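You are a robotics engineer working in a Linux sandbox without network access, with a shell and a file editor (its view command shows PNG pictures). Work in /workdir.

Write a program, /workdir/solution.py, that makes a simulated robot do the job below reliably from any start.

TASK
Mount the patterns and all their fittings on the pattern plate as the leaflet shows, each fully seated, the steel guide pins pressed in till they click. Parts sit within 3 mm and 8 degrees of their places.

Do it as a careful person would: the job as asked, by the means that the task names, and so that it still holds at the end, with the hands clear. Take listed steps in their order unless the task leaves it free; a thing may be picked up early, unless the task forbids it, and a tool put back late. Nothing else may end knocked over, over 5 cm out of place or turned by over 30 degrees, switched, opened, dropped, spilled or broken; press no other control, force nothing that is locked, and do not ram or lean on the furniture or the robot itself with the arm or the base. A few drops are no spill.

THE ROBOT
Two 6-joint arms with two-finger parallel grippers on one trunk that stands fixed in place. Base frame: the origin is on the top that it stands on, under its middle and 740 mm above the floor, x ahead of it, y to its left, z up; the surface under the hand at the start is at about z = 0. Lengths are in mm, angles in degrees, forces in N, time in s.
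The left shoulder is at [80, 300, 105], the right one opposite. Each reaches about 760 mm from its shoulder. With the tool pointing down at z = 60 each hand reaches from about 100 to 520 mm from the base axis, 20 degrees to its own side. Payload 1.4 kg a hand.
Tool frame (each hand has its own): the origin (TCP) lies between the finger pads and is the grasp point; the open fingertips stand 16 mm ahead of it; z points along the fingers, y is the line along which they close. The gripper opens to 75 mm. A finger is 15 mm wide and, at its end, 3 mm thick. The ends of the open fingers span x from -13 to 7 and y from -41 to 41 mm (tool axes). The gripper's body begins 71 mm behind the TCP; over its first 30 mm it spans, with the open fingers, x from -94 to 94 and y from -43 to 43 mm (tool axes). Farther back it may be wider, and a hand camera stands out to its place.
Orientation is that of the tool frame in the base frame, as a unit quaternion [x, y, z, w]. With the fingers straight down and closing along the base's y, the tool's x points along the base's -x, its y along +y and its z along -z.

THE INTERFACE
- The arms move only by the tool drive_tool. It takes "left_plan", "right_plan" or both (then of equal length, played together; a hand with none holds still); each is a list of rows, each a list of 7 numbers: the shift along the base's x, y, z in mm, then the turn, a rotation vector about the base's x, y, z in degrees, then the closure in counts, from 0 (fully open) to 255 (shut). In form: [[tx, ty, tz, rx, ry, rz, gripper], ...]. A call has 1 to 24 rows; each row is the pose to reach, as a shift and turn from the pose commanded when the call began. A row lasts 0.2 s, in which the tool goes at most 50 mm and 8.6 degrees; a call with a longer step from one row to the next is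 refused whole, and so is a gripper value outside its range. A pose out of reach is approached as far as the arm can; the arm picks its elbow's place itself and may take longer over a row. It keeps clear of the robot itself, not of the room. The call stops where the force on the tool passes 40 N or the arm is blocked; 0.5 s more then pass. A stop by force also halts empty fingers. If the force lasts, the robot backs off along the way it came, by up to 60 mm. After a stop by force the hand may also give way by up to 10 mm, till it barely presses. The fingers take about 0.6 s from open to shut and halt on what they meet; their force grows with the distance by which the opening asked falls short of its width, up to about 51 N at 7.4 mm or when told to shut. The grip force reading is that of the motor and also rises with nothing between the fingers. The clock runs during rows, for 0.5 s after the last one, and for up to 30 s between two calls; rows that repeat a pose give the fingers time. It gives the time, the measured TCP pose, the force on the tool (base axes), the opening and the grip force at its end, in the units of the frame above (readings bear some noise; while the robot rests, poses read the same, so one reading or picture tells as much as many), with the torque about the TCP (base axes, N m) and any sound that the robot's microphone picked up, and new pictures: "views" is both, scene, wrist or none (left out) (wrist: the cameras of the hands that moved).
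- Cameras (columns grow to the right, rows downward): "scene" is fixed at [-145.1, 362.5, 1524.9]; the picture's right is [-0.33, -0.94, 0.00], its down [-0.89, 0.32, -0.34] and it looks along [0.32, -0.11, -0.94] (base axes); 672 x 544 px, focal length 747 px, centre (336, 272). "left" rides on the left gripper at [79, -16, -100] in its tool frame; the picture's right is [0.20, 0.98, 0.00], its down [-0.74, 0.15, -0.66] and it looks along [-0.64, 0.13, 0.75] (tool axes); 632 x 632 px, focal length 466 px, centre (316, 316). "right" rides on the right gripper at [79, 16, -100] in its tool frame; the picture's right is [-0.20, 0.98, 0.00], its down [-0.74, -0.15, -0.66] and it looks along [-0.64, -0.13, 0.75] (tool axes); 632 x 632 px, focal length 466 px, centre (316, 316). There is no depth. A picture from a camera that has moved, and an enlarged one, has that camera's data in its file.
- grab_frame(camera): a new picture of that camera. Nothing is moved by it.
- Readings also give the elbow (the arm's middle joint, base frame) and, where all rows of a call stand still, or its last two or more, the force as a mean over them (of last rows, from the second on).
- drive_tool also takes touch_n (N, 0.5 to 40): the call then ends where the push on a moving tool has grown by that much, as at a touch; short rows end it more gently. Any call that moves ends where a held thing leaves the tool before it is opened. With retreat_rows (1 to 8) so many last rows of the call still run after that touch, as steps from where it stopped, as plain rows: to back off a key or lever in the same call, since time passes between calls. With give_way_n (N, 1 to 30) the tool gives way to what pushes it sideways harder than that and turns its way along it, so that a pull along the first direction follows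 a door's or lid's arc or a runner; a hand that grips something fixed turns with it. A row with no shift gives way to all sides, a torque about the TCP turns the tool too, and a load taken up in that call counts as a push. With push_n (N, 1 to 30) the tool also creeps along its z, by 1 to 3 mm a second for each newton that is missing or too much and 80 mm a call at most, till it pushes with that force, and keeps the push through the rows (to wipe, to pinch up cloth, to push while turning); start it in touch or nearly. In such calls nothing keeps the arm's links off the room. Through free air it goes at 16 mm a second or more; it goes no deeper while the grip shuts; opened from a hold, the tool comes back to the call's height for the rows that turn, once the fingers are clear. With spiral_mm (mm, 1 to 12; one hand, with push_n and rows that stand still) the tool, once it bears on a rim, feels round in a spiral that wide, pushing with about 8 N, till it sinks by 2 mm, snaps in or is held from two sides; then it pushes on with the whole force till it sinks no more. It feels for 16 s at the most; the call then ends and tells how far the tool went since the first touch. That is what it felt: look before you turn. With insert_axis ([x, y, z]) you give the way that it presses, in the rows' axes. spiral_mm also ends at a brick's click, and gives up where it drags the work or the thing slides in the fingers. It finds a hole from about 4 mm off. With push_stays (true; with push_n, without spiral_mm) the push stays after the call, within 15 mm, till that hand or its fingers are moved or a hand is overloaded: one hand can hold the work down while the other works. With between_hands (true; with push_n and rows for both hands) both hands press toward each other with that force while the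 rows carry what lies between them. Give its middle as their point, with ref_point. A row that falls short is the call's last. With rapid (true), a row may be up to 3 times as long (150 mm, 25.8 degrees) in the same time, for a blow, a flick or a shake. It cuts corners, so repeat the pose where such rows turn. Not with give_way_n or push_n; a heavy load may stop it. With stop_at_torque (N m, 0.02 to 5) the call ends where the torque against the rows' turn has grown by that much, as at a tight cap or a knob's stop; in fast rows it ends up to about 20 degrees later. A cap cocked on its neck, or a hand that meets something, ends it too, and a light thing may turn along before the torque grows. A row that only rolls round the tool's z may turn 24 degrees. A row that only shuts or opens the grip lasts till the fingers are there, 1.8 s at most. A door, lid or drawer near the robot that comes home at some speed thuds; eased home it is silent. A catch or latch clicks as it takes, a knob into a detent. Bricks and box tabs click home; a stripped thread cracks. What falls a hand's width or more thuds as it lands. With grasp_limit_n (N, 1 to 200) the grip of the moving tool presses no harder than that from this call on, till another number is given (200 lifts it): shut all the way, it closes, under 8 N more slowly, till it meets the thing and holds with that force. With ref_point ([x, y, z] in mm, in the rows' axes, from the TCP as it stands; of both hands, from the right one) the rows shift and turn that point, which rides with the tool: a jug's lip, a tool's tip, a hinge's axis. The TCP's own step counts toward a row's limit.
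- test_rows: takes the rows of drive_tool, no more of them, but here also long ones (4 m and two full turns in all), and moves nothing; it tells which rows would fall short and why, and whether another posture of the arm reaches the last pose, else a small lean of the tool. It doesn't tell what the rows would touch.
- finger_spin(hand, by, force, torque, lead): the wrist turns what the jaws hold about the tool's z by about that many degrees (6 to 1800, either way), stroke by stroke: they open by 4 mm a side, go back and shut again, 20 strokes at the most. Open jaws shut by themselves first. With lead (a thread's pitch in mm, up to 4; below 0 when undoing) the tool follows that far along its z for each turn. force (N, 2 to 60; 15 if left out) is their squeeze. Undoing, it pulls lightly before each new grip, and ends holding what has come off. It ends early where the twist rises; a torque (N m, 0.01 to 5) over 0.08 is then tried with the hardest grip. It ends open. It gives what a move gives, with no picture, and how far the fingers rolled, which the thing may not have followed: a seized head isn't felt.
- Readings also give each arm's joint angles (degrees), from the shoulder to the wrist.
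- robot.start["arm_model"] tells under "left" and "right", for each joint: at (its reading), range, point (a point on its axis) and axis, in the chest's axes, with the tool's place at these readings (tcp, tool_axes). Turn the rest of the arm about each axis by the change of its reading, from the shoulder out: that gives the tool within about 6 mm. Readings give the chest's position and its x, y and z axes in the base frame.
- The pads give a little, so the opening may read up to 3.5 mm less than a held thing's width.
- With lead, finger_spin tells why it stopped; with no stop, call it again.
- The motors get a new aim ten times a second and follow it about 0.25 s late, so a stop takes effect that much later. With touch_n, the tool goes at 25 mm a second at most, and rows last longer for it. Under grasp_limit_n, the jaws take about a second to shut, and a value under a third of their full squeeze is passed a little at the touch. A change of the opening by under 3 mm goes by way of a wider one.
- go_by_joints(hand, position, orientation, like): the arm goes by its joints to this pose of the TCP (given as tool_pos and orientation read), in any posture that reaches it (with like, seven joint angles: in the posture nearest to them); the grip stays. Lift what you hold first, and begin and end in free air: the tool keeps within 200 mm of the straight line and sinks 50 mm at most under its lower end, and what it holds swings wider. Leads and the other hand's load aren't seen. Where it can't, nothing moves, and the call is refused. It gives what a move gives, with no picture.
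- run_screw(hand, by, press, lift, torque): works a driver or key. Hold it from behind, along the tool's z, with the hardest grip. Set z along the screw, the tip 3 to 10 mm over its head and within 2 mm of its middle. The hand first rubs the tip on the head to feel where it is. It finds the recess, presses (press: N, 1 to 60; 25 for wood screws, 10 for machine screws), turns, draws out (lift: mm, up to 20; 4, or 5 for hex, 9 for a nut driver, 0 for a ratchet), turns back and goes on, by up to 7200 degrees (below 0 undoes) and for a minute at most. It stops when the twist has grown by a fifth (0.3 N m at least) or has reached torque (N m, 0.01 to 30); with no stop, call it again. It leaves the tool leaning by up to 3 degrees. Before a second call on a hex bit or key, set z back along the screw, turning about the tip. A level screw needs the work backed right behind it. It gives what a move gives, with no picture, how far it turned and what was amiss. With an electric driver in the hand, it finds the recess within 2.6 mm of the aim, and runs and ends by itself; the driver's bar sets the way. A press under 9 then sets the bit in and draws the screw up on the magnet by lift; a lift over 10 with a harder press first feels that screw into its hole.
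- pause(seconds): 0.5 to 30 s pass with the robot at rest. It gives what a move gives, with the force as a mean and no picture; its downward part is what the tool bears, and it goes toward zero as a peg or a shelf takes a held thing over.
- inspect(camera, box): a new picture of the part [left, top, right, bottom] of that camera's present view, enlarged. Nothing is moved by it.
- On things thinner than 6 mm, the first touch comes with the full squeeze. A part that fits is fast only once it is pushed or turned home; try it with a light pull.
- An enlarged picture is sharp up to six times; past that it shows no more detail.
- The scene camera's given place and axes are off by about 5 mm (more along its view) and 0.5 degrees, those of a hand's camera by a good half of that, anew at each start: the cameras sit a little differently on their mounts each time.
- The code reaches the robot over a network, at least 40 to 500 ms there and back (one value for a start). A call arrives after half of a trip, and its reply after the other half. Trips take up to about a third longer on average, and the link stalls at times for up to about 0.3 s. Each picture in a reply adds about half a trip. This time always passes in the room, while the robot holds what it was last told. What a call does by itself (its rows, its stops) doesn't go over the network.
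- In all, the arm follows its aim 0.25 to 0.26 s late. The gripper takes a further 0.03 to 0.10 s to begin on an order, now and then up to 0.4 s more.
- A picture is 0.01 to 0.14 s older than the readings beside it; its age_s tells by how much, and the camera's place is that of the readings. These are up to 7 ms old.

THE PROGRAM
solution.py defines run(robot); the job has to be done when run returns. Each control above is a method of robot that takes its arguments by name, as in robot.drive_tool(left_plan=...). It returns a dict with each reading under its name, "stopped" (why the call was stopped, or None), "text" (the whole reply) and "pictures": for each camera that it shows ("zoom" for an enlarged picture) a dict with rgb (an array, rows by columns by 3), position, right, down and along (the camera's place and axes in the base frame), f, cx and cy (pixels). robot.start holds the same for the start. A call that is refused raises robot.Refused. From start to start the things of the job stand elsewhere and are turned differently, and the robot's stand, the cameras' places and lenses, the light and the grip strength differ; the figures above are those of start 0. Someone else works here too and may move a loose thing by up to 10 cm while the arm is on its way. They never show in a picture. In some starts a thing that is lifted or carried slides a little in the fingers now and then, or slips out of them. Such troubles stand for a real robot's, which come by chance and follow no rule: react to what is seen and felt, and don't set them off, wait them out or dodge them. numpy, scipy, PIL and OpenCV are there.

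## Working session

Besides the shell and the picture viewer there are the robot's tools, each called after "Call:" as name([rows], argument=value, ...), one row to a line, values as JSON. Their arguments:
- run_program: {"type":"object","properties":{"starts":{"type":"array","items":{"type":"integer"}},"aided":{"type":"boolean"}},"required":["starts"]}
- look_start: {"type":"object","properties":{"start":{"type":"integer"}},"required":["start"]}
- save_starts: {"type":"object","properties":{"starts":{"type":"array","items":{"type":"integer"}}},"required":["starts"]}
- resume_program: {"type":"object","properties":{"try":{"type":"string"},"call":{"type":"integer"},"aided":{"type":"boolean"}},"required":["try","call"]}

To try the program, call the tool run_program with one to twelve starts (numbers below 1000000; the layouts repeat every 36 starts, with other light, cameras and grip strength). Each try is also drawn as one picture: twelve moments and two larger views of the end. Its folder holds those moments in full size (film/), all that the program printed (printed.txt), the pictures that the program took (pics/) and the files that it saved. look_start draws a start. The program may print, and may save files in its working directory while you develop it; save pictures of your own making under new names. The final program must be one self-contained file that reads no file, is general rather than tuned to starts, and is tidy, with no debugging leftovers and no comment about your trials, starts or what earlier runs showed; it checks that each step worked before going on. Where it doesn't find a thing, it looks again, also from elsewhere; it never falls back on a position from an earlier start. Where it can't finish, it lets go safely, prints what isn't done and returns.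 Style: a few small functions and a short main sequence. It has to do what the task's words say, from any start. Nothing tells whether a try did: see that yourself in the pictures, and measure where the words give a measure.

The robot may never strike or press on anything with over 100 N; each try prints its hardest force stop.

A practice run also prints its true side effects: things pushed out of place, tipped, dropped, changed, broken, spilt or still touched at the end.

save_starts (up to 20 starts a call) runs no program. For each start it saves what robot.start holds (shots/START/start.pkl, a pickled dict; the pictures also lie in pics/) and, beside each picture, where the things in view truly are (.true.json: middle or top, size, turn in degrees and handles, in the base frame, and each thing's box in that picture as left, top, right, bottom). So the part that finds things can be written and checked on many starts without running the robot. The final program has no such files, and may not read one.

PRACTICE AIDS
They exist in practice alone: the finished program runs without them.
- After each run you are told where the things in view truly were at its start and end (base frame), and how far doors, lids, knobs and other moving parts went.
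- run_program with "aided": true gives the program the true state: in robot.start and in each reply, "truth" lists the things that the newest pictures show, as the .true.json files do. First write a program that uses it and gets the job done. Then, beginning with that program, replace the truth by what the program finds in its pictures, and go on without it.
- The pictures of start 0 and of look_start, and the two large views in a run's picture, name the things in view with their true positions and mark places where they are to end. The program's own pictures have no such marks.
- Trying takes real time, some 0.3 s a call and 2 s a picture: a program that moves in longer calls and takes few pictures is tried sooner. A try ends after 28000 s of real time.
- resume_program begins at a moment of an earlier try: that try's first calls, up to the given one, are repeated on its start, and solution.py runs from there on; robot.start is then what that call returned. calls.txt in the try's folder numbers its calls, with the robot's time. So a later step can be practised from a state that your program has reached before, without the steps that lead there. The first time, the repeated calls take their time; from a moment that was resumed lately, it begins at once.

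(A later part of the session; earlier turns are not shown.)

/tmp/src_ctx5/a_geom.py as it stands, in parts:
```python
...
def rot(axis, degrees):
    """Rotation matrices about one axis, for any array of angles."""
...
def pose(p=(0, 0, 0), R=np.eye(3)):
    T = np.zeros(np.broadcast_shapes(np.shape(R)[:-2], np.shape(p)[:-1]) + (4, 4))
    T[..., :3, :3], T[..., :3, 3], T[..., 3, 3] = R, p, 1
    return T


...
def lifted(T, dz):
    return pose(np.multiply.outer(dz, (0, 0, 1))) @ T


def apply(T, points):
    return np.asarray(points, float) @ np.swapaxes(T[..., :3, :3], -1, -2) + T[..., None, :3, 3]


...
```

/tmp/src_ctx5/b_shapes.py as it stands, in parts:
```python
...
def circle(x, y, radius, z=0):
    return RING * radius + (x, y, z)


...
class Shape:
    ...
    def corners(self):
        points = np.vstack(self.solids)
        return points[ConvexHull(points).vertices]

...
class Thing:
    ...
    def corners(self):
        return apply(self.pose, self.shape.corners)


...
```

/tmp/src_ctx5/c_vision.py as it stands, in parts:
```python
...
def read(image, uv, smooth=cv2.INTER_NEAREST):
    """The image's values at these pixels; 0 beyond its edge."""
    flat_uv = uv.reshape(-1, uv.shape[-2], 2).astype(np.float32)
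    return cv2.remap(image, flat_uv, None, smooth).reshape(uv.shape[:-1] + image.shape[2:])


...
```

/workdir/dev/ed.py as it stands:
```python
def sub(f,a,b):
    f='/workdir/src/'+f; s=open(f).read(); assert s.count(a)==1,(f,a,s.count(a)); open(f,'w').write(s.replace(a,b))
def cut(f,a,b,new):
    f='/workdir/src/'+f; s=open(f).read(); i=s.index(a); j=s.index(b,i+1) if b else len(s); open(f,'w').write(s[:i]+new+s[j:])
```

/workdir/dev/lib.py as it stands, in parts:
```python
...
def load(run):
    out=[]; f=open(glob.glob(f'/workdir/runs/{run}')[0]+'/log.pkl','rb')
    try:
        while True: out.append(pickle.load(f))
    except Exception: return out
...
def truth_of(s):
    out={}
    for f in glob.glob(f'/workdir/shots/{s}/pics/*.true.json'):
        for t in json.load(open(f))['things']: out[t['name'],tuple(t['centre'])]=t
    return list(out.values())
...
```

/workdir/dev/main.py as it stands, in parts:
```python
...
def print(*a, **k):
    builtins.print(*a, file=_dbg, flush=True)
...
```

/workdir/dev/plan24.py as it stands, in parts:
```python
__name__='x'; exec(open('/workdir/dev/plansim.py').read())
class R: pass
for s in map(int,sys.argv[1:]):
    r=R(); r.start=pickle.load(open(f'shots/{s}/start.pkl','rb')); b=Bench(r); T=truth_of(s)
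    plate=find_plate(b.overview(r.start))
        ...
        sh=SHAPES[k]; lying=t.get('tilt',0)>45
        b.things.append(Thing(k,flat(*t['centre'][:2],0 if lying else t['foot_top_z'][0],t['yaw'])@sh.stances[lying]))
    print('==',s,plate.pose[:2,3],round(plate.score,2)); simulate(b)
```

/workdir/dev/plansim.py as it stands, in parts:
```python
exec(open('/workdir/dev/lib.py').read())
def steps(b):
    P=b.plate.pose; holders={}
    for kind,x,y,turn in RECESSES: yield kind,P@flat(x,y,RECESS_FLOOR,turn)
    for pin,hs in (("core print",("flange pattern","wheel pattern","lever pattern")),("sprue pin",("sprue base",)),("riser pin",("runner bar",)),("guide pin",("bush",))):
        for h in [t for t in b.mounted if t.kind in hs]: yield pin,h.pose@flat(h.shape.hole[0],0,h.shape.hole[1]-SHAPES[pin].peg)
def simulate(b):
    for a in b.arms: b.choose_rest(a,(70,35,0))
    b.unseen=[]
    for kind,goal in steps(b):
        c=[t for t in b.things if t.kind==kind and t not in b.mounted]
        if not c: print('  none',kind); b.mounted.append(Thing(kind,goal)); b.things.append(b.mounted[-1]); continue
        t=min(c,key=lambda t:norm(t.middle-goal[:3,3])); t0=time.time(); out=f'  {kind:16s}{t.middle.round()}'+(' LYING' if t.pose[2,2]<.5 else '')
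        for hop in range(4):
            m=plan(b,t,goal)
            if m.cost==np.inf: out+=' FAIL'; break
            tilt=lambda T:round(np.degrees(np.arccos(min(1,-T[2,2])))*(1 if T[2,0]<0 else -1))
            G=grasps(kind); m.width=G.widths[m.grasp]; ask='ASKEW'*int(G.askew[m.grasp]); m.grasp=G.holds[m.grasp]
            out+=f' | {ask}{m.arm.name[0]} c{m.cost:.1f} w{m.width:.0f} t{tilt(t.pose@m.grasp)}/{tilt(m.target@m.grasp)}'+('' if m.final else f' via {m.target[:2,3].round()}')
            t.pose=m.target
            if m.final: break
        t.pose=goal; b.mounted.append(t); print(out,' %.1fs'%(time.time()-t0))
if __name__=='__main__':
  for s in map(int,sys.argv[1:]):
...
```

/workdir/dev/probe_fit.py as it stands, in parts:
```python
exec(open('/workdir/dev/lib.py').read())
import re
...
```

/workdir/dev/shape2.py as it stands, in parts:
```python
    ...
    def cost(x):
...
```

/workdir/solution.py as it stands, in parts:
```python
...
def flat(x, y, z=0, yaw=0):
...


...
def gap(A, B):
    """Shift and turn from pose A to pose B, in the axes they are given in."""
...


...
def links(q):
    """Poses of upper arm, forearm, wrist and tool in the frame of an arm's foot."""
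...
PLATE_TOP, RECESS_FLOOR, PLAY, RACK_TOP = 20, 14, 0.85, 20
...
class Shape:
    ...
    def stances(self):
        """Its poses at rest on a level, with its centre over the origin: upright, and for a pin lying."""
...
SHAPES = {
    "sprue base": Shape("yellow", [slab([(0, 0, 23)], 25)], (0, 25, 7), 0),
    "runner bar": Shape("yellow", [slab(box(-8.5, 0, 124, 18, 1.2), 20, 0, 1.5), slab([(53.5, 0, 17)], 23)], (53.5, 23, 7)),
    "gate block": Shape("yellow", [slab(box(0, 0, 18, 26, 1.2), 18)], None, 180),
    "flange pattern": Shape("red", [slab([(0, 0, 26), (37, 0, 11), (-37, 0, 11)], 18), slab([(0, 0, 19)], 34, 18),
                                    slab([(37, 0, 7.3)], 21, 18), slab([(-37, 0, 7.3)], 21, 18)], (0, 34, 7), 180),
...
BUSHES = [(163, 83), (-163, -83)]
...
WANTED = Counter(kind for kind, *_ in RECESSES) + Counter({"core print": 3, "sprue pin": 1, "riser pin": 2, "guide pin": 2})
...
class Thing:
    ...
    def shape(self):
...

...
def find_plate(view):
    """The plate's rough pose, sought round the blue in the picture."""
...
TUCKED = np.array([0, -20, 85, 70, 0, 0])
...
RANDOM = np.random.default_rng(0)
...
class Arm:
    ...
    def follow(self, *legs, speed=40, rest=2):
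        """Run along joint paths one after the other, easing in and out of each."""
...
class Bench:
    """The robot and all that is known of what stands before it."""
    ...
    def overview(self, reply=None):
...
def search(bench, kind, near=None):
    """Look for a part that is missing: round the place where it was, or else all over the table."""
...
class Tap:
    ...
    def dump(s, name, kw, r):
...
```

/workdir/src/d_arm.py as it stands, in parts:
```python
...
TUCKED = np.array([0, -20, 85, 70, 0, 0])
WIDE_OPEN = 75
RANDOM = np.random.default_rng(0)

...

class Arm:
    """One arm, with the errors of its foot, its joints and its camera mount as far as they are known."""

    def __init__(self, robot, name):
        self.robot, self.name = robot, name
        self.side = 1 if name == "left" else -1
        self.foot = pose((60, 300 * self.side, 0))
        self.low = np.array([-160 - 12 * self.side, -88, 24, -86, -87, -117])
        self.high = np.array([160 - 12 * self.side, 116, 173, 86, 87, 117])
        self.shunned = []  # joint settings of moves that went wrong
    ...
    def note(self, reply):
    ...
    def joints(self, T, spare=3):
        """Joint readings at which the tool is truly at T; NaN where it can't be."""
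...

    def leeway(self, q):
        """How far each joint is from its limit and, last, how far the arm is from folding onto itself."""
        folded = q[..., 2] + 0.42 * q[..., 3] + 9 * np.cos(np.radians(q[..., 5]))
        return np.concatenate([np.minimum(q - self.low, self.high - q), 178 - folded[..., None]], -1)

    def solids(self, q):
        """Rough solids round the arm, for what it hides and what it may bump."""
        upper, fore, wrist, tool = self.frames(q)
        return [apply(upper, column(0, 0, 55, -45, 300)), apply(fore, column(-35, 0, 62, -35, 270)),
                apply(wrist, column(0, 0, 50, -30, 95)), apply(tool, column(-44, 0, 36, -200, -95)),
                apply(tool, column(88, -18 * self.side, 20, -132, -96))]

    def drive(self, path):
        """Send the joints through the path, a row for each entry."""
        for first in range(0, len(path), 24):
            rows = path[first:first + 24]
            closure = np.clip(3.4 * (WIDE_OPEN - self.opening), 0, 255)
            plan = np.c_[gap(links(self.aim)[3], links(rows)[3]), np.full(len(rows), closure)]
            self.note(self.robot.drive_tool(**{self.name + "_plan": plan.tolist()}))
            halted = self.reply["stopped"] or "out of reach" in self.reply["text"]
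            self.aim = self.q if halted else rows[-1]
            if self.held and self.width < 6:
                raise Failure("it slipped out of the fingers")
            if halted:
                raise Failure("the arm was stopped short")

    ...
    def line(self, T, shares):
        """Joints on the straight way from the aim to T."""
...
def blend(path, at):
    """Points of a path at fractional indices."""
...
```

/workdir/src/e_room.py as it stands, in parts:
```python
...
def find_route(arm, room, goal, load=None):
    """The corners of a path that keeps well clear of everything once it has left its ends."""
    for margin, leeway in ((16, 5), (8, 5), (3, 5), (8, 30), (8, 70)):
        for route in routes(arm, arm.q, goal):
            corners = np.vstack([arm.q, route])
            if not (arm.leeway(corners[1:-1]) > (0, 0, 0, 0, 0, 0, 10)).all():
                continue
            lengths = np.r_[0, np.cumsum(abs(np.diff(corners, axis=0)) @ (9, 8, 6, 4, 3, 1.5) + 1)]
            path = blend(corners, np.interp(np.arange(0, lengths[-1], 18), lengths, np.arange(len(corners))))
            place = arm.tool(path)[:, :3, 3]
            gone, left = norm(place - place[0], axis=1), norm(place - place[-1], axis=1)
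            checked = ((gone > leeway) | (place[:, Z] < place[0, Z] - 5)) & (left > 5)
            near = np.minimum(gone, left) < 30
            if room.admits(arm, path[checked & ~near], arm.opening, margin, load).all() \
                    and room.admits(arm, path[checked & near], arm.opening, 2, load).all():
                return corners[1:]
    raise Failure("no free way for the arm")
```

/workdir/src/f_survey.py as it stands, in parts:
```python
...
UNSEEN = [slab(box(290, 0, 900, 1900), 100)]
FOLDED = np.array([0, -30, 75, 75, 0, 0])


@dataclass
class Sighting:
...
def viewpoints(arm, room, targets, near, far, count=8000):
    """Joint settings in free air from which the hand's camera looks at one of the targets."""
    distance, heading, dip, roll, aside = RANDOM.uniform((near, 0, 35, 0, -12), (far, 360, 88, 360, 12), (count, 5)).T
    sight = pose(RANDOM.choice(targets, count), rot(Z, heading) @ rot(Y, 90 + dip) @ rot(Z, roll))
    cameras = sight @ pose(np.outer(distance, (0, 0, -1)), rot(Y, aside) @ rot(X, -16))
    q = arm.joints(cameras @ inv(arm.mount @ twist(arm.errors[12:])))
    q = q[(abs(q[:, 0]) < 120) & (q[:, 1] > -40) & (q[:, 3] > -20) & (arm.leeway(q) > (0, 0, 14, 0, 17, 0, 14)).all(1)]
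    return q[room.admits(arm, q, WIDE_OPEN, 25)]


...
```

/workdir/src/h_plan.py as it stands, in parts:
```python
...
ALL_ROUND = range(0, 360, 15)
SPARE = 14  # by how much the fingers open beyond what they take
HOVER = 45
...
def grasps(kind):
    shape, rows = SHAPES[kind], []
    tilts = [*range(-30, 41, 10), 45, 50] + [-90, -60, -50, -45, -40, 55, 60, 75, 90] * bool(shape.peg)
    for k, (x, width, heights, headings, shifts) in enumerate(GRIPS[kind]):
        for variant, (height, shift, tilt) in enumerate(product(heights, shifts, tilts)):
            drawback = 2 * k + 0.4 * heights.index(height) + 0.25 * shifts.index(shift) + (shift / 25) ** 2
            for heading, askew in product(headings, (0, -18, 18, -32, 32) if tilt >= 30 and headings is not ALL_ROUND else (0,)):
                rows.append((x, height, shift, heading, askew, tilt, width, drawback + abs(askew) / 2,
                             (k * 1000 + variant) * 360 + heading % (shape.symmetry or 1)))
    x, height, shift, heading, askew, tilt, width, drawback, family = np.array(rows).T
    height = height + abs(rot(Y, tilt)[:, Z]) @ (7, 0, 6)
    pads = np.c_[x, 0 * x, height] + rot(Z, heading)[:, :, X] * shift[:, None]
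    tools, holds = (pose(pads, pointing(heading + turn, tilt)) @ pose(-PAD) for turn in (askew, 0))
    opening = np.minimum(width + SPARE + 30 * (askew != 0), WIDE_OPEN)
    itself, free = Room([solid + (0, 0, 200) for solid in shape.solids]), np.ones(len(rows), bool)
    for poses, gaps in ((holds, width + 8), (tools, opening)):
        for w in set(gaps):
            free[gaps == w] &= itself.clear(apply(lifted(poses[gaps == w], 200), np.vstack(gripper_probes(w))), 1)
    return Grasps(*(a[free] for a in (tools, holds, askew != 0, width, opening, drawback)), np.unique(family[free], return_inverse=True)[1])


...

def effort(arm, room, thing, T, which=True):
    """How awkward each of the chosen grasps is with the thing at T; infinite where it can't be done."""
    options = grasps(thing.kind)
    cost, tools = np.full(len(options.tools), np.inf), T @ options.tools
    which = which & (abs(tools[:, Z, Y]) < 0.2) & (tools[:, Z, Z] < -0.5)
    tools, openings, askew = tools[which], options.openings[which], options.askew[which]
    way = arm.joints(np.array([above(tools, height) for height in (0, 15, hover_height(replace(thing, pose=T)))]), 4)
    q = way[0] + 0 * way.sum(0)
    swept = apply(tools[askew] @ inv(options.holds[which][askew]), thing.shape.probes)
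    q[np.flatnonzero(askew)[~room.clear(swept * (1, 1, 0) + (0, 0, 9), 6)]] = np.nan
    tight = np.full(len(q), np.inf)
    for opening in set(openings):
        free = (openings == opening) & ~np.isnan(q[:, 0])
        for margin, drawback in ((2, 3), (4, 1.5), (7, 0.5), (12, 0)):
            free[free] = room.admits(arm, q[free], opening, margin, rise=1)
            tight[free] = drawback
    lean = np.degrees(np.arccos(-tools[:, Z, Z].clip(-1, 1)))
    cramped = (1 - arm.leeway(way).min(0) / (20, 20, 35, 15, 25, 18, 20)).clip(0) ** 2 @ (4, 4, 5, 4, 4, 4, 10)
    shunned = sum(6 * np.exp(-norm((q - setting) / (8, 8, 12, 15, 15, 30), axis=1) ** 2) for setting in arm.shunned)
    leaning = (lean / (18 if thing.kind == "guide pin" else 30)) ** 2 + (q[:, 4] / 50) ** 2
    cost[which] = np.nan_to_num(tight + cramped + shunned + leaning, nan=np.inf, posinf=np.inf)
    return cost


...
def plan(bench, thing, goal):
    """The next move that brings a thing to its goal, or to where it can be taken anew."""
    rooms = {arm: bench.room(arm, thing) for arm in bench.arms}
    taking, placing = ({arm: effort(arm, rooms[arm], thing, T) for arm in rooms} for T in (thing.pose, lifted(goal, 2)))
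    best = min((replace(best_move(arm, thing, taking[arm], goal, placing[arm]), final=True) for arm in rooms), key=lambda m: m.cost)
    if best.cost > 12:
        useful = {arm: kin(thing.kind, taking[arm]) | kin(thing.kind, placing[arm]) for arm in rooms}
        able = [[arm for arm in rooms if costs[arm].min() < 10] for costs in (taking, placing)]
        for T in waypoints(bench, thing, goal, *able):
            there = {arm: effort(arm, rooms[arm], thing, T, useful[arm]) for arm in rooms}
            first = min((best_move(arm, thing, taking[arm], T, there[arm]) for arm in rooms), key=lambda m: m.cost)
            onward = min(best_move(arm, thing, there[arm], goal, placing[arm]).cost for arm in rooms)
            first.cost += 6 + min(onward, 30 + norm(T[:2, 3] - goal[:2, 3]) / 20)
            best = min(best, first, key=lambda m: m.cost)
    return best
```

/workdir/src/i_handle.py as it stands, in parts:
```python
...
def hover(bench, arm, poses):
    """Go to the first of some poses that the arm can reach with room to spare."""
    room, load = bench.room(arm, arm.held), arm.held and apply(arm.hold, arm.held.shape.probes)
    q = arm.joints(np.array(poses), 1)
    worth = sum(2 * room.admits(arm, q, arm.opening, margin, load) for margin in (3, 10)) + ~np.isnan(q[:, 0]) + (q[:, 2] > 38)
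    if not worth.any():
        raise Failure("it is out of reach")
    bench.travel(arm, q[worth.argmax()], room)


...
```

```bash
cd /workdir; python3 - <<'E'
s=open('dev/plansim.py').read()
s=s.replace("            t.pose=m.target\n","            q=m.arm.joints(np.array([t.pose@m.grasp,m.target@m.grasp]),-20); lw=m.arm.leeway(q); out+=f' fold{(178-lw[:,6]).round()} el{q[:,2].round()}'+' !!'*int(lw[:,6].min()<12 or q[:,2].min()<40 or m.cost>14)\n            t.pose=m.target\n")
open('dev/plansim.py','w').write(s)
E
(python3 dev/plan24.py $(seq 0 11) > /tmp/p1.txt 2>&1 & python3 dev/plan24.py $(seq 12 23) > /tmp/p2.txt 2>&1; wait); cat /tmp/p1.txt /tmp/p2.txt | grep '==\|FAIL\|!!\|Error' | cut -c1-230
```

```text
== 0 [358. 130.] 0.45
== 1 [358. -74.] 0.3
  runner bar      [514. 128.  12.] | l c14.6 w18 t20/20 via [456. 302.] fold[ 90. 112.] el[59. 86.] !! | l c5.7 w18 t30/30 fold[115.  84.] el[90. 55.]  1.8s
  bearing pattern [ 85. -65.  25.] | r c10.5 w30 t40/40 fold[172. 134.] el[153. 116.] !!  0.2s
  gate block      [ 196. -346.    9.] | r c6.8 w18 t10/10 fold[171. 103.] el[147.  69.] !!  0.2s
== 2 [346. 114.] 0.41
== 3 [292. 270.] 0.44
== 4 [350. 195.] 0
  gate block      [ 148. -186.    9.] | r c16.0 w26 t10/10 via [341. -89.] fold[171. 132.] el[147. 104.] !! | l c2.4 w18 t20/20 fold[104. 133.] el[ 76. 109.]  2.2s
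  core print      [ 201. -219.   11.] LYING | r c15.6 w22 t43/-50 fold[174. 106.] el[151.  91.] !!  1.3s
== 5 [358. 170.] 0.57
  gate block      [ 647. -186.    9.] | r c14.4 w26 t40/40 via [268. -75.] fold[ 84. 151.] el[ 64. 135.] !! | l c2.4 w18 t10/10 fold[110. 132.] el[ 78. 103.]  2.2s
== 6 [350. -95.] 0
  sprue pin       [ 551. -509.   12.] LYING FAIL  1.0s
== 7 [350. 328.] 0.51
  runner bar      [504. 718.  12.] | l c17.0 w34 t45/45 via [213. 668.] fold[ 65. 132.] el[ 43. 119.] !! | l c0.3 w18 t-10/-10 fold[117. 138.] el[ 94. 118.]  1.4s
  gate block      [155. 239.   9.] | l c15.4 w18 t-30/-30 via [201. 612.] fold[168. 129.] el[129. 101.] !! | l c1.8 w18 t10/10 fold[129. 136.] el[105. 107.]  1.5s
== 8 [350.   2.] 0.37
  runner bar      [188. 395.  12.] | l c10.0 w34 t20/20 fold[167.  80.] el[143.  45.] !!  0.2s
  gate block      [ 189. -399.    9.] | r c4.9 w18 t10/10 fold[168. 131.] el[144. 102.] !!  0.2s
  riser pin       [ 141. -312.   31.] FAIL  1.9s
== 9 [354. 124.] 0.5
== 10 [354. 230.] 0.43
  runner bar      [603. 680.  12.] | ASKEWl c26.5 w18 t45/45 via [200. 615.] fold[ 63. 130.] el[ 41. 108.] !! | l c0.0 w18 t0/0 fold[129. 139.] el[107. 116.]  1.0s
  gate block      [197. 270.   9.] | r c15.7 w26 t40/40 via [186.  76.] fold[ 88. 139.] el[ 69. 128.] !! | l c2.6 w18 t0/0 fold[148. 144.] el[118. 111.]  1.6s
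  core print      [148. 264.  16.] | l c9.1 w22 t-30/-30 fold[170. 133.] el[132. 113.] !!  0.2s
== 11 [350. 150.] 0
  gate block      [ 139. -223.    9.] | r c18.5 w18 t-20/-20 via [ 301. -153.] fold[171. 142.] el[135. 113.] !! | l c2.6 w18 t20/20 fold[ 90. 127.] el[ 60. 101.]  2.3s
== 12 [344. -90.] 0.44
  runner bar      [182. 380.  12.] | l c17.1 w34 t40/40 fold[171.  71.] el[147.  45.] !!  1.4s
  core print      [ 116. -200.   16.] | r c6.1 w22 t-20/-20 fold[170. 105.] el[134.  81.] !!  0.7s
  riser pin       [ 159. -324.   31.] | r c9.5 w28 t-20/-20 fold[172. 146.] el[135. 124.] !!  0.6s
== 13 [346. 220.] 0.34
  gate block      [ 134. -252.    9.] | r c21.8 w26 t-30/-30 via [312. -26.] fold[173. 128.] el[136. 107.] !! | l c2.8 w18 t10/10 fold[111. 131.] el[ 83. 102.]  2.1s
== 14 [356. 128.] 0.52
  flange pattern  [144. 178.  17.] | l c3.6 w38 t-10/-10 fold[169. 123.] el[137.  99.] !!  0.2s
== 15 [356. 218.] 0.25
  bearing pattern [563. 607.  25.] | l c10.7 w48 t40/40 fold[ 81. 171.] el[ 58. 152.] !!  0.2s
  gate block      [ 646. -110.    9.] | ASKEWr c16.5 w18 t45/45 fold[57. 88.] el[29. 64.] !!  1.7s
== 16 [344. 210.] 0.58
  runner bar      [608. 574.  12.] | l c15.9 w34 t30/30 via [306. 589.] fold[ 75. 130.] el[ 46. 109.] !! | l c2.0 w18 t0/0 fold[120. 128.] el[97. 97.]  1.6s
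== 17 [350. 210.] 0
== 18 [344. 222.] 0.52
== 19 [344. 230.] 0.27
== 20 [246. 104.] 0.33
  bearing pattern [-34. 212.  25.] | l c6.9 w30 t-20/-20 fold[168. 159.] el[130. 121.] !!  0.2s
  gate block      [445. -72.   9.] | l c14.1 w18 t20/20 via [409. 264.] fold[ 81. 138.] el[ 47. 115.] !! | l c2.6 w18 t0/0 fold[125. 160.] el[ 91. 129.]  1.3s
  riser pin       [ -19. -259.   31.] FAIL  1.6s
== 21 [346. -78.] 0.27
== 22 [ 348. -184.] 0.4
  sprue base      [ 676. -531.   12.] | r c8.7 w46 t45/45 fold[ 60. 154.] el[ 37. 140.] !!  0.2s
  gate block      [ 188. -385.    9.] | r c5.2 w18 t10/10 fold[169. 126.] el[146.  97.] !!  0.2s
  core print      [ 118. -227.   16.] | r c9.0 w22 t-30/-30 fold[171. 118.] el[133.  92.] !!  0.3s
== 23 [348. 326.] 0.26
  runner bar      [629. 594.  12.] | ASKEWl c32.9 w18 t45/45 via [234. -83.] fold[ nan 114.] el[nan 91.] !! | l c0.3 w18 t-10/-10 fold[111. 138.] el[ 88. 118.]  1.4s
```

```bash
cd /workdir; cat > dev/probe2.py <<'E'
def run(robot):
    import pickle, re
    b = Bench(robot); out = []
    for arm in b.arms:
        arm.follow(arm.q + (TUCKED - arm.q) * (0, 0.5, 0.5, 0.5, 0, 0))
    def test(arm, q, elbows):
        top = np.array([*q[:2], elbows[0], *q[3:]]); mid = np.array([*q[:2], 90, *q[3:]])
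        path = np.vstack([arm.aim + (mid - arm.aim) * np.linspace(0, 1, 6)[1:, None], (mid + top) / 2, [[*q[:2], e, *q[3:]] for e in elbows]])
        plan = np.c_[gap(links(arm.aim)[3], links(path)[3]), np.zeros(len(path))]
        t = robot.test_rows(**{arm.name + '_plan': plan.tolist()})['text']
        m = re.search(r'\(row (\d+): ([^;]*);', t)
        return (int(m[1]) - 7, m[2]) if m else (None, '')
    for arm in b.arms:
        arm.follow(np.array([arm.side * 10, -5, 90, 60, 0, 0.]))
        for k in range(300 if arm.side > 0 else 60):
            while True:
                q = RANDOM.uniform((0, -60, 140, 15, -80, -114), (0, 45, 140, 85, 80, 114)); q[0] = arm.side * 10
                T = links(q)[3]
                if T[Z, Z] < -0.4 and -30 < T[Z, 3] < 140: break
            E = np.linspace(104, 172, 18)
            i, why = test(arm, q, E)
            if i is not None and i > 0:
                E = np.linspace(E[i - 1], E[i], 11); j, why2 = test(arm, q, E)
                q[2] = E[j] if j is not None and j >= 0 else E[-1]
            elif i is None: q[2] = 172
            else: q[2] = 0
            out.append((arm.side, q, why))
    pickle.dump(out, open('probe.pkl', 'wb'))
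E
cat src/*.py dev/probe2.py | grep -v '#DBG' > solution.py
```

```text
(no output)
```

Call:
run_program(starts=[8])

```text
start 8: the program ran to its end; ended at 163 s after 701 calls; force stops 0; side effects: none; picture: runs/035_start8/film.png
truly, at the start (base frame, mm): flange pattern middle [118.0, 139.0, 17.0], turned 146.0 degrees; wheel pattern middle [266.0, 526.0, 16.0], turned -4.0 degrees; bearing pattern middle [600.0, 302.0, 25.0], turned 103.0 degrees; lever pattern middle [468.0, 301.0, 16.0], turned -17.0 degrees; sprue base middle [543.0, -328.0, 13.0], turned 168.0 degrees; runner bar middle [188.0, 395.0, 12.0], turned 33.0 degrees; runner bar middle [430.0, 496.0, 12.0], turned 165.0 degrees; gate block middle [207.0, -138.0, 9.0], turned 21.0 degrees; gate block middle [440.0, -476.0, 9.0], turned -129.0 degrees; gate block middle [189.0, -399.0, 9.0], turned 149.0 degrees; gate block middle [209.0, -51.0, 9.0], turned -125.0 degrees; core print middle [90.0, -65.0, 16.0], turned 37.0 degrees; core print middle [551.0, -240.0, 16.0], turned -137.0 degrees; core print middle [366.0, -535.0, 16.0], turned -75.0 degrees; riser pin middle [284.0, -275.0, 31.0], turned -174.0 degrees; riser pin middle [141.0, -312.0, 31.0], turned -78.0 degrees
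truly, at the end (base frame, mm): flange pattern middle [118.0, 139.0, 17.0], turned 146.0 degrees; wheel pattern middle [266.0, 526.0, 16.0], turned -4.0 degrees; bearing pattern middle [600.0, 302.0, 25.0], turned 103.0 degrees; lever pattern middle [468.0, 301.0, 16.0], turned -17.0 degrees; sprue base middle [543.0, -328.0, 13.0], turned 168.0 degrees; runner bar middle [188.0, 395.0, 12.0], turned 33.0 degrees; runner bar middle [430.0, 496.0, 12.0], turned 165.0 degrees; gate block middle [207.0, -138.0, 9.0], turned 21.0 degrees; gate block middle [440.0, -476.0, 9.0], turned -129.0 degrees; gate block middle [189.0, -399.0, 9.0], turned 149.0 degrees; gate block middle [209.0, -51.0, 9.0], turned -125.0 degrees; core print middle [90.0, -65.0, 16.0], turned 37.0 degrees; core print middle [551.0, -240.0, 16.0], turned -137.0 degrees; core print middle [366.0, -535.0, 16.0], turned -75.0 degrees; riser pin middle [284.0, -275.0, 31.0], turned -174.0 degrees; riser pin middle [141.0, -312.0, 31.0], turned -78.0 degrees
```

```bash
cd /workdir; cat > dev/probe_fit5.py <<'E'
exec(open('/workdir/dev/lib.py').read())
out=pickle.load(open('runs/035_start8/probe.pkl','rb')); np.set_printoptions(precision=1)
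print(Counter((w,q[2]==0) for s,q,w in out))
D=np.array([(s,*q) for s,q,w in out if 'body' in w and q[2]>0]); s,q=D[:,0],D[:,1:]
fold=q[:,2]+.42*q[:,3]+9*np.cos(np.radians(q[:,5])); print(len(D),np.percentile(fold,[0,5,25,50,75,95,100]))
up,fo,wr,T=links(q); U=inv(up)@T
pts=dict(tcp=(0,0,0),tip=(0,0,16),cam=None,body=(-44,0,-80),motor=(-44,0,-150))
cv=np.full((900,1500,3),255,np.uint8)
for k,(nm,p) in enumerate(dict(cam=None,tcp=(0,0,0),body=(-44,0,-80)).items()):
    for row,F in enumerate((U,pose(R=rot(Z,-q[:,0]))@T)):
        P=np.array([apply(t,[p if p else (79,-16*x,-100)])[0] for t,x in zip(F,s)])
        for p3,sw in zip(P,q[:,4]):
            a=(p3[0],p3[2]) if row==0 else (np.hypot(p3[0],p3[1]),p3[2]-100)
            col=(int(min(255,abs(p3[1])*2.5)),0,int(255-min(255,abs(p3[1])*2.5)))
            cv2.circle(cv,(int(500*k+120+a[0]*1.2),int(450*row+260-a[1]*1.2)),3,col,-1)
        cv2.line(cv,(500*k+120,450*row+20),(500*k+120,450*row+430),(0,0,0)); cv2.line(cv,(500*k,450*row+260),(500*k+480,450*row+260),(0,0,0)); cv2.putText(cv,nm,(500*k+10,450*row+20),0,.6,(0,0,0))
cv2.imwrite('v/a.png',cv)
E
python3 dev/probe_fit5.py
```

```text
Counter({("the arm would meet the robot's body", np.False_): 337, ('', np.False_): 21, ('joint 4 at its end (1 is at the shoulder)', np.True_): 1, ("the arm can't take that pose from this posture", np.True_): 1})
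337 [166.2 169.2 173.3 176.8 181.3 186.5 193.3]
```

View /workdir/v/a.png

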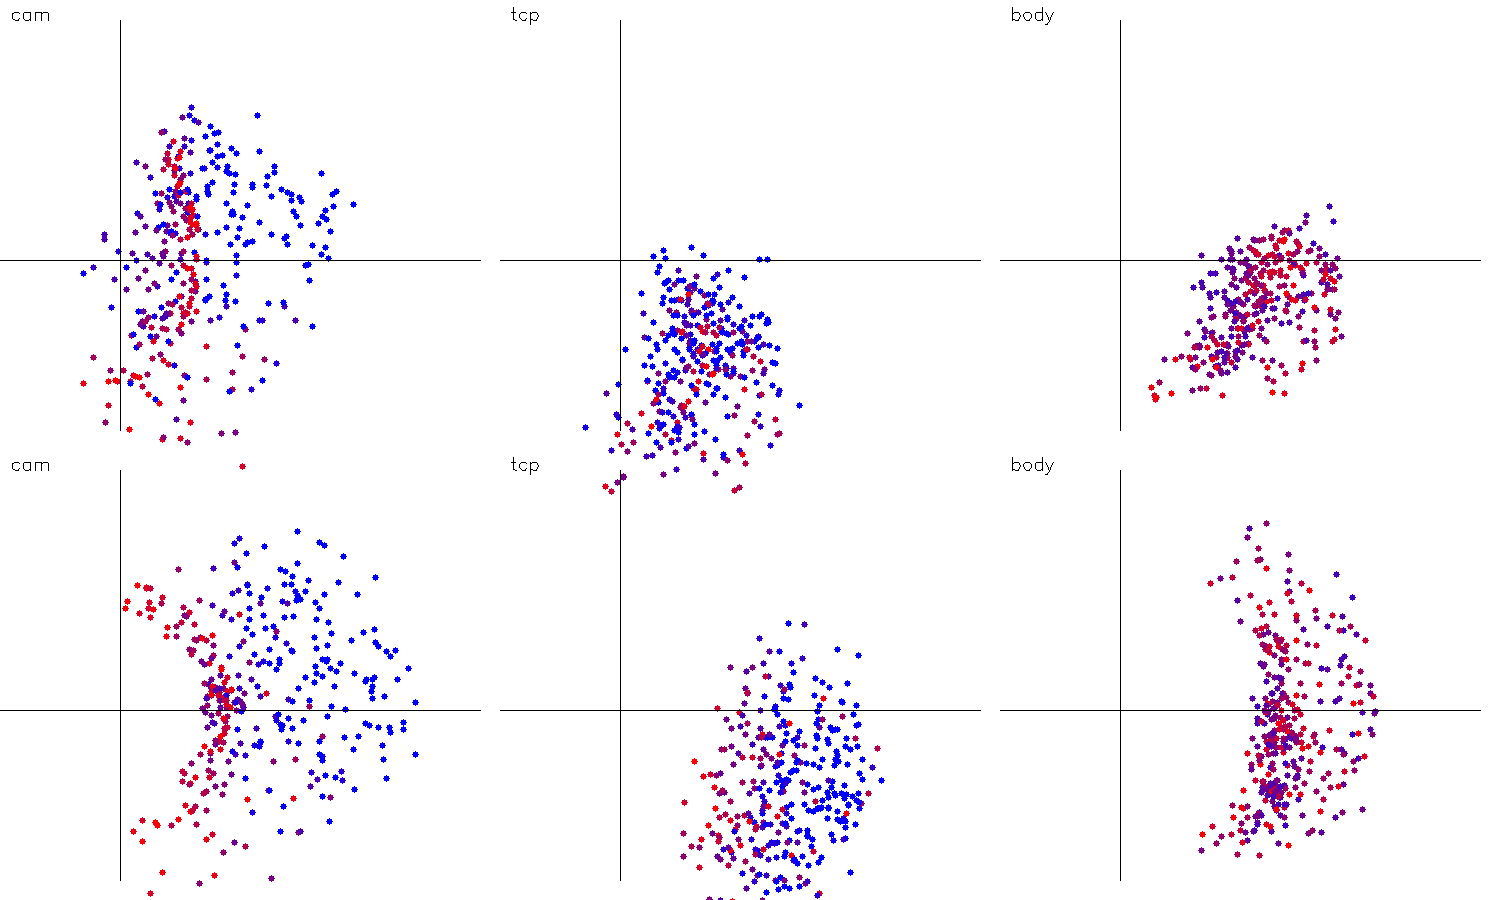

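```bash
cd /workdir; cat > dev/probe_fit6.py <<'E'
exec(open('/workdir/dev/probe_fit5.py').read().split('cv=np')[0])
Q=q.copy(); Q[:,0]=0; Q[:,2]-=.2
up,fo,wr,T=links(Q); S=np.c_[0*s+1,s,0*s+1]
def seg(P,A,B):
    d=B-A; t=(((P-A[:,None])*d[:,None]).sum(-1)/((d*d).sum(-1)[:,None]+1e-9)).clip(0,1); return norm(P-A[:,None]-t[...,None]*d[:,None],axis=-1)
def at(F,p): return np.einsum('nij,nj->ni',F[:,:3,:3],np.broadcast_to(p,(len(F),3)))+F[:,:3,3]
names='cam body1 body2 body3 motor tip wrist'.split()
def model(x):
    P=np.stack([at(T,x[0:3]*S),at(T,x[4:7]),at(T,x[4:7]*(1,-1,1)),at(T,(x[8],0,x[9])),at(T,(-44,0,x[11])),at(T,(x[13],0,x[14])),at(wr,(0,0,x[16]))],1)
    r=x[[3,7,7,10,12,15,17]]; O=0*P[:,0]
    sh=seg(P,O+(x[18],-x[19],105),O+(x[18],x[19],105))-r-45
    ua=seg(P,up[:,:3,3],fo[:,:3,3])-r-x[20]
    ft=seg(P,O,O+(0,0,x[21]))-r-x[22]
    return np.concatenate([sh,ua,ft],1)
x0=np.array([88,-18,-114,35, -10,35,-80,25, -90,-80,25, -130,45, -5,-10,20, 40,50, 20,20,30,60,45.])
res=lambda x:np.r_[model(x).min(1),(x-x0)*.03]
best=min((least_squares(res,x0+RANDOM.normal(0,10,len(x0))*(k>0),loss='soft_l1',f_scale=3) for k in range(40)),key=lambda r:r.cost); x=best.x; print(best.cost,x)
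M=model(x); print(np.percentile(M.min(1),[0,1,5,25,50,75,95,99,100])); print(Counter((['sh','ua','ft'][k//7],names[k%7]) for k in M.argmin(1)))
for i in np.argsort(-abs(M.min(1)))[:12]: print(D[i],M[i].min().round(1),M[i].argmin())
E
python3 dev/probe_fit6.py
```

```text
Counter({("the arm would meet the robot's body", np.False_): 337, ('', np.False_): 21, ('joint 4 at its end (1 is at the shoulder)', np.True_): 1, ("the arm can't take that pose from this posture", np.True_): 1})
337 [166.2 169.2 173.3 176.8 181.3 186.5 193.3]
5112.3317482350285 [  68.8  -19.7 -118.7  -23.1   -8.7   42.1  -65.4  -23.2  -80.8  -56.3   16.3 -141.4    8.   -28.   -19.2    7.8 -209.4   38.5   47.3   39.7   94.2   60.    74.4]
[-44.  -24.8 -14.3  -4.4  -0.1   5.7  18.1  29.5  38.9]
Counter({('ua', 'cam'): 117, ('ua', 'motor'): 60, ('ua', 'body1'): 43, ('ua', 'body3'): 28, ('ua', 'body2'): 25, ('ft', 'body3'): 22, ('ua', 'tip'): 15, ('ua', 'wrist'): 9, ('ft', 'tip'): 8, ('ft', 'cam'): 7, ('ft', 'body1'): 2, ('ft', 'body2'): 1})
[  1.   10.   15.  164.   22.7 -52.3 -20.5] -44.0 14
[  -1.   -10.    -1.   150.8   83.1   50.7 -111.5] -40.7 10
[  1.   10.   38.3 144.8  53.2 -44.4  46.1] 38.9 17
[  1.   10.   -9.8 168.   25.3  50.3  40.1] -36.2 14
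[  1.   10.    2.3 152.8  47.1 -40.8  50.3] 32.9 9
[  1.   10.   23.5 153.6  47.3 -59.3  62.9] 32.7 11
[  1.   10.   21.2 150.4  54.5 -49.4  60.8] 29.6 17
[  1.   10.    9.4 148.   52.8 -32.7 -49.3] 29.2 7
[  1.   10.    6.8 148.8  57.5 -49.3 -87.2] 25.7 8
[  1.   10.  -28.6 168.8  41.5  43.4  90. ] -25.0 11
[ -1.  -10.  -34.8 169.6  39.1  -4.5 110.7] -24.6 11
[  1.   10.  -19.9 170.   37.   26.4 -30.8] -22.3 11
```

```bash
cd /workdir; python3 - <<'E'
exec(open('dev/ed.py').read())
sub('d_arm.py','''WIDE_OPEN = 75
''','''FOLDED = np.array([0, -30, 75, 75, 0, 0])
SAFE_FOLD, MOST_FOLD = 163, 188  # between these, the hand may or may not meet its own arm
WIDE_OPEN = 75
''')
sub('f_survey.py','''FOLDED = np.array([0, -30, 75, 75, 0, 0])
''','')
sub('d_arm.py','''class Arm:
''','''def fold(q):
    """How far the hand is folded back toward its own arm."""
    return q[..., 2] + 0.42 * q[..., 3] + 9 * np.cos(np.radians(q[..., 5]))


class Arm:
''')
cut('d_arm.py','''    def leeway(self, q):''','''    def solids(self''','''    def leeway(self, q):
        """How far each joint is from its limit, and last how far the fold is."""
        return np.concatenate([np.minimum(q - self.low, self.high - q), MOST_FOLD - fold(q)[..., None]], -1)

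    def may_fold(self, way, spare):
        """Ask the robot whether the arm can go through these joint settings, with its elbow bent a little more."""
        outward = (self.side * 70, 0, 0, 0, 0, 0)
        way = way * (0, 1, 1, 1, 1, 1) + outward + (0, 0, spare, 0, 0, 0)
        lead = [self.aim, np.r_[self.aim[0], FOLDED[1:]], FOLDED + outward, way[0] - (0, 0, 35, 0, 0, 0), way[0]]
        rows = np.vstack([blend(lead, np.linspace(0.2, 3.8, 19)), way])
        return "fall short" not in self.robot.test_rows(**self.rows(rows))["text"]

    def rows(self, path):
        closure = np.clip(3.4 * (WIDE_OPEN - self.opening), 0, 255)
        return {self.name + "_plan": np.c_[gap(links(self.aim)[3], links(path)[3]), np.full(len(path), closure)].tolist()}

''')
sub('d_arm.py','''            closure = np.clip(3.4 * (WIDE_OPEN - self.opening), 0, 255)
            plan = np.c_[gap(links(self.aim)[3], links(rows)[3]), np.full(len(rows), closure)]
            self.note(self.robot.drive_tool(**{self.name + "_plan": plan.tolist()}))
            halted = self.reply["stopped"] or "out of reach" in self.reply["text"]
''','''            self.note(self.robot.drive_tool(**self.rows(rows)))
            halted = self.reply["stopped"] or f" {len(rows)} (row " in self.reply["text"]
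''')
sub('e_room.py','''            if not (arm.leeway(corners[1:-1]) > (0, 0, 0, 0, 0, 0, 10)).all():
''','''            if not (arm.leeway(corners[1:-1]) > 0).all() or (fold(corners[1:-1]) > SAFE_FOLD).any():
''')
sub('f_survey.py','''    q = q[(abs(q[:, 0]) < 120) & (q[:, 1] > -40) & (q[:, 3] > -20) & (arm.leeway(q) > (0, 0, 14, 0, 17, 0, 14)).all(1)]
''','''    q = q[(abs(q[:, 0]) < 120) & (q[:, 1] > -40) & (q[:, 2] > 38) & (q[:, 3] > -20) & (abs(q[:, 4]) < 70) & (fold(q) < SAFE_FOLD)]
''')
sub('h_plan.py','''def effort(arm, room, thing, T, which=True):
    """How awkward each of the chosen grasps is with the thing at T; infinite where it can't be done."""
''','''def vouched(arm, way, cost, questions):
    """The costs of some grasps; of those that fold the arm far, only the ones that the robot has vouched for."""
    folds = fold(way).max(0)
    unsure = np.isfinite(cost) & (folds > SAFE_FOLD)
    sure = np.where(unsure, np.inf, cost)
    for _ in range(questions):
        if not unsure.any() or cost[unsure].min() > sure.min() + 4:
            break
        k = np.where(unsure, cost, np.inf).argmin()
        fine = arm.may_fold(way[::-1, k], 2.5)
        alike = unsure & (abs(way[0] - way[0, k]).max(1) < 7) & ((folds < folds[k] + 0.5) if fine else (folds > folds[k] - 1))
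        sure[alike], unsure[alike] = cost[alike] if fine else np.inf, False
    return sure


def effort(arm, room, thing, T, which=True, questions=0):
    """How awkward each of the chosen grasps is with the thing at T; infinite where it can't be done."""
''')
sub('h_plan.py','''(20, 20, 35, 15, 25, 18, 20)).clip(0) ** 2 @ (4, 4, 5, 4, 4, 4, 10)''','''(20, 20, 35, 15, 25, 18, 30)).clip(0) ** 2 @ (4, 4, 5, 4, 4, 4, 8)''')
sub('h_plan.py','''    cost[which] = np.nan_to_num(tight + cramped + shunned + leaning, nan=np.inf, posinf=np.inf)
''','''    total = np.nan_to_num(tight + cramped + shunned + leaning, nan=np.inf, posinf=np.inf)
    cost[which] = vouched(arm, way, total + options.drawbacks[which], questions) - options.drawbacks[which]
''')
sub('h_plan.py','''effort(arm, rooms[arm], thing, T) for arm in rooms} for T in (thing.pose, lifted(goal, 2)))''','''effort(arm, rooms[arm], thing, T, questions=60) for arm in rooms} for T in (thing.pose, lifted(goal, 2)))''')
sub('i_handle.py','''    q = arm.joints(np.array(poses), 1)
''','''    q = arm.joints(np.array(poses), 1)
    q[[fold(setting) > SAFE_FOLD and not arm.may_fold(setting[None], 0.5) for setting in q]] = np.nan
''')
s=open('dev/plansim.py').read()
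s=s.replace("def simulate(b):\n","ASK=[0]\ndef _mf(s,way,spare): ASK[0]+=1; return fold(way).max()+spare<174\nArm.may_fold=_mf\ndef simulate(b):\n").replace("(178-lw[:,6])","(188-lw[:,6])").replace("lw[:,6].min()<12","lw[:,6].min()<25").replace("print(out,' %.1fs'%(time.time()-t0))","print(out,' %.1fs'%(time.time()-t0),'ask',ASK[0]); ASK[0]=0")
open('dev/plansim.py','w').write(s)
E
python3 dev/plan24.py 6 8 20 12 13 | grep '==\|FAIL\|!!\|Error' | cut -c1-230
```

```text
== 6 [350. -95.] 0
  sprue pin       [ 551. -509.   12.] LYING FAIL  1.8s ask 0
== 8 [350.   2.] 0.37
  runner bar      [188. 395.  12.] | l c8.7 w34 t20/20 fold[167.  80.] el[143.  45.] !!  0.4s ask 9
  gate block      [ 189. -399.    9.] | r c3.4 w18 t10/10 fold[168. 131.] el[144. 102.] !!  0.3s ask 14
  riser pin       [ 141. -312.   31.] FAIL  2.7s ask 10
== 20 [246. 104.] 0.33
  flange pattern  [166. 450.  17.] | l c0.3 w38 t0/0 fold[164. 143.] el[132. 113.] !!  0.3s ask 65
  bearing pattern [-34. 212.  25.] | l c4.3 w30 t-10/-10 fold[171. 161.] el[134. 125.] !!  0.2s ask 15
  gate block      [445. -72.   9.] | l c14.0 w18 t20/20 via [328. 371.] fold[ 81. 155.] el[ 47. 132.] !! | l c2.6 w18 t0/0 fold[144. 160.] el[112. 129.]  1.7s ask 1
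  riser pin       [ -19. -259.   31.] FAIL  1.9s ask 73
== 12 [344. -90.] 0.44
  runner bar      [182. 380.  12.] | l c16.0 w18 t20/20 via [454. 214.] fold[170. 112.] el[146.  85.] !! | l c6.8 w18 t30/30 fold[110.  81.] el[83. 52.]  1.9s ask 51
  wheel pattern   [ 95. 143.  16.] | l c7.3 w56 t30/30 fold[169.  71.] el[145.  40.] !!  0.2s ask 60
  core print      [ 116. -200.   16.] | r c3.4 w22 t-20/-20 fold[171. 105.] el[135.  81.] !!  0.5s ask 60
  riser pin       [ 159. -324.   31.] FAIL  1.9s ask 39
== 13 [346. 220.] 0.34
  gate block      [ 134. -252.    9.] FAIL  1.9s ask 4
```

```bash
cd /workdir; python3 - <<'E'
exec(open('dev/ed.py').read())
sub('h_plan.py','''    tilts = [*range(-30, 41, 10), 45, 50] + [-90, -60, -50, -45, -40, 55, 60, 75, 90] * bool(shape.peg)
''','')
sub('h_plan.py','product(heights, shifts, tilts)','product(heights, shifts, TILTS)')
sub('h_plan.py','''SPARE = 14''','''TILTS = [-90, -60, -50, -45, *range(-40, 41, 10), 45, 50, 55, 60, 75, 90]
SPARE = 14''')
sub('h_plan.py','''if tilt >= 30 and headings''','''if 30 <= tilt <= 50 and headings''')
E
cat > dev/mkplanlive.py <<'E'
__name__='x'; exec(open('/workdir/dev/plansim.py').read())
import base64
class R: pass
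data={}
for s in map(int,sys.argv[1:]):
    r=R(); r.start=pickle.load(open(f'shots/{s}/start.pkl','rb')); b=Bench(r); T=truth_of(s)
    plate=find_plate(b.overview(r.start))
    if plate.score<.2: (x0,y0),(x1,y1)=b.table; plate=Thing('plate',flat(x0+420,(y0+y1)/2,0,-90))
    th=[]
    for t in T:
        k='rack' if 'rack' in t['name'] else t['name']
        if k not in WANTED and k!='rack': continue
        sh=SHAPES[k]; lying=t.get('tilt',0)>45
        th.append((k,flat(*t['centre'][:2],0 if lying else t['foot_top_z'][0],t['yaw'])@sh.stances[lying]))
    data[s]=(plate.pose,b.table,b.leaflet.pose,th)
src=open('dev/plansim.py').read(); src=src[src.index('def steps'):src.index("if __name__")]
src=src.replace("def _mf(s,way,spare): ASK[0]+=1; return fold(way).max()+spare<174","_m0=Arm.may_fold\ndef _mf(s,way,spare): r=_m0(s,way,spare); ASK[0]+=1+1000*r; return r")
open('dev/planlive.py','w').write("import pickle,base64,time,builtins\n_f=open('out.txt','w')\ndef print(*a): builtins.print(*a,file=_f,flush=True)\n"+src+f"DATA=pickle.loads(base64.b64decode({base64.b64encode(pickle.dumps(data))!r}))\n"+'''
def run(robot):
    b = Bench(robot); np.set_printoptions(precision=1, suppress=True)
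    for s,(P,b.table,b.leaflet.pose,th) in DATA.items():
        b.plate=plate=Thing('plate',P); b.mounted=[plate] + [Thing("bush", plate.pose @ flat(x, y, PLATE_TOP), PLATE_TOP) for x, y in BUSHES]; b.things=b.mounted+[Thing(*t) for t in th]
        print('==',s,P[:2,3]); simulate(b)
''')
E
python3 dev/mkplanlive.py 1 4 6 7 8 10 11 12 13 14 15 20 22; cat src/*.py dev/planlive.py | grep -v '#DBG' > solution.py
```

```text
(no output)
```

Call:
run_program(starts=[8])

```text
start 8: the program ran to its end; ended at 613 s after 1985 calls; force stops 0; side effects: none; picture: runs/036_start8/film.png
truly, at the start (base frame, mm): flange pattern middle [118.0, 139.0, 17.0], turned 146.0 degrees; wheel pattern middle [266.0, 526.0, 16.0], turned -4.0 degrees; bearing pattern middle [600.0, 302.0, 25.0], turned 103.0 degrees; lever pattern middle [468.0, 301.0, 16.0], turned -17.0 degrees; sprue base middle [543.0, -328.0, 13.0], turned 168.0 degrees; runner bar middle [188.0, 395.0, 12.0], turned 33.0 degrees; runner bar middle [430.0, 496.0, 12.0], turned 165.0 degrees; gate block middle [207.0, -138.0, 9.0], turned 21.0 degrees; gate block middle [440.0, -476.0, 9.0], turned -129.0 degrees; gate block middle [189.0, -399.0, 9.0], turned 149.0 degrees; gate block middle [209.0, -51.0, 9.0], turned -125.0 degrees; core print middle [90.0, -65.0, 16.0], turned 37.0 degrees; core print middle [551.0, -240.0, 16.0], turned -137.0 degrees; core print middle [366.0, -535.0, 16.0], turned -75.0 degrees; riser pin middle [284.0, -275.0, 31.0], turned -174.0 degrees; riser pin middle [141.0, -312.0, 31.0], turned -78.0 degrees
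truly, at the end (base frame, mm): flange pattern middle [118.0, 139.0, 17.0], turned 146.0 degrees; wheel pattern middle [266.0, 526.0, 16.0], turned -4.0 degrees; bearing pattern middle [600.0, 302.0, 25.0], turned 103.0 degrees; lever pattern middle [468.0, 301.0, 16.0], turned -17.0 degrees; sprue base middle [543.0, -328.0, 13.0], turned 168.0 degrees; runner bar middle [188.0, 395.0, 12.0], turned 33.0 degrees; runner bar middle [430.0, 496.0, 12.0], turned 165.0 degrees; gate block middle [207.0, -138.0, 9.0], turned 21.0 degrees; gate block middle [440.0, -476.0, 9.0], turned -129.0 degrees; gate block middle [189.0, -399.0, 9.0], turned 149.0 degrees; gate block middle [209.0, -51.0, 9.0], turned -125.0 degrees; core print middle [90.0, -65.0, 16.0], turned 37.0 degrees; core print middle [551.0, -240.0, 16.0], turned -137.0 degrees; core print middle [366.0, -535.0, 16.0], turned -75.0 degrees; riser pin middle [284.0, -275.0, 31.0], turned -174.0 degrees; riser pin middle [141.0, -312.0, 31.0], turned -78.0 degrees
```

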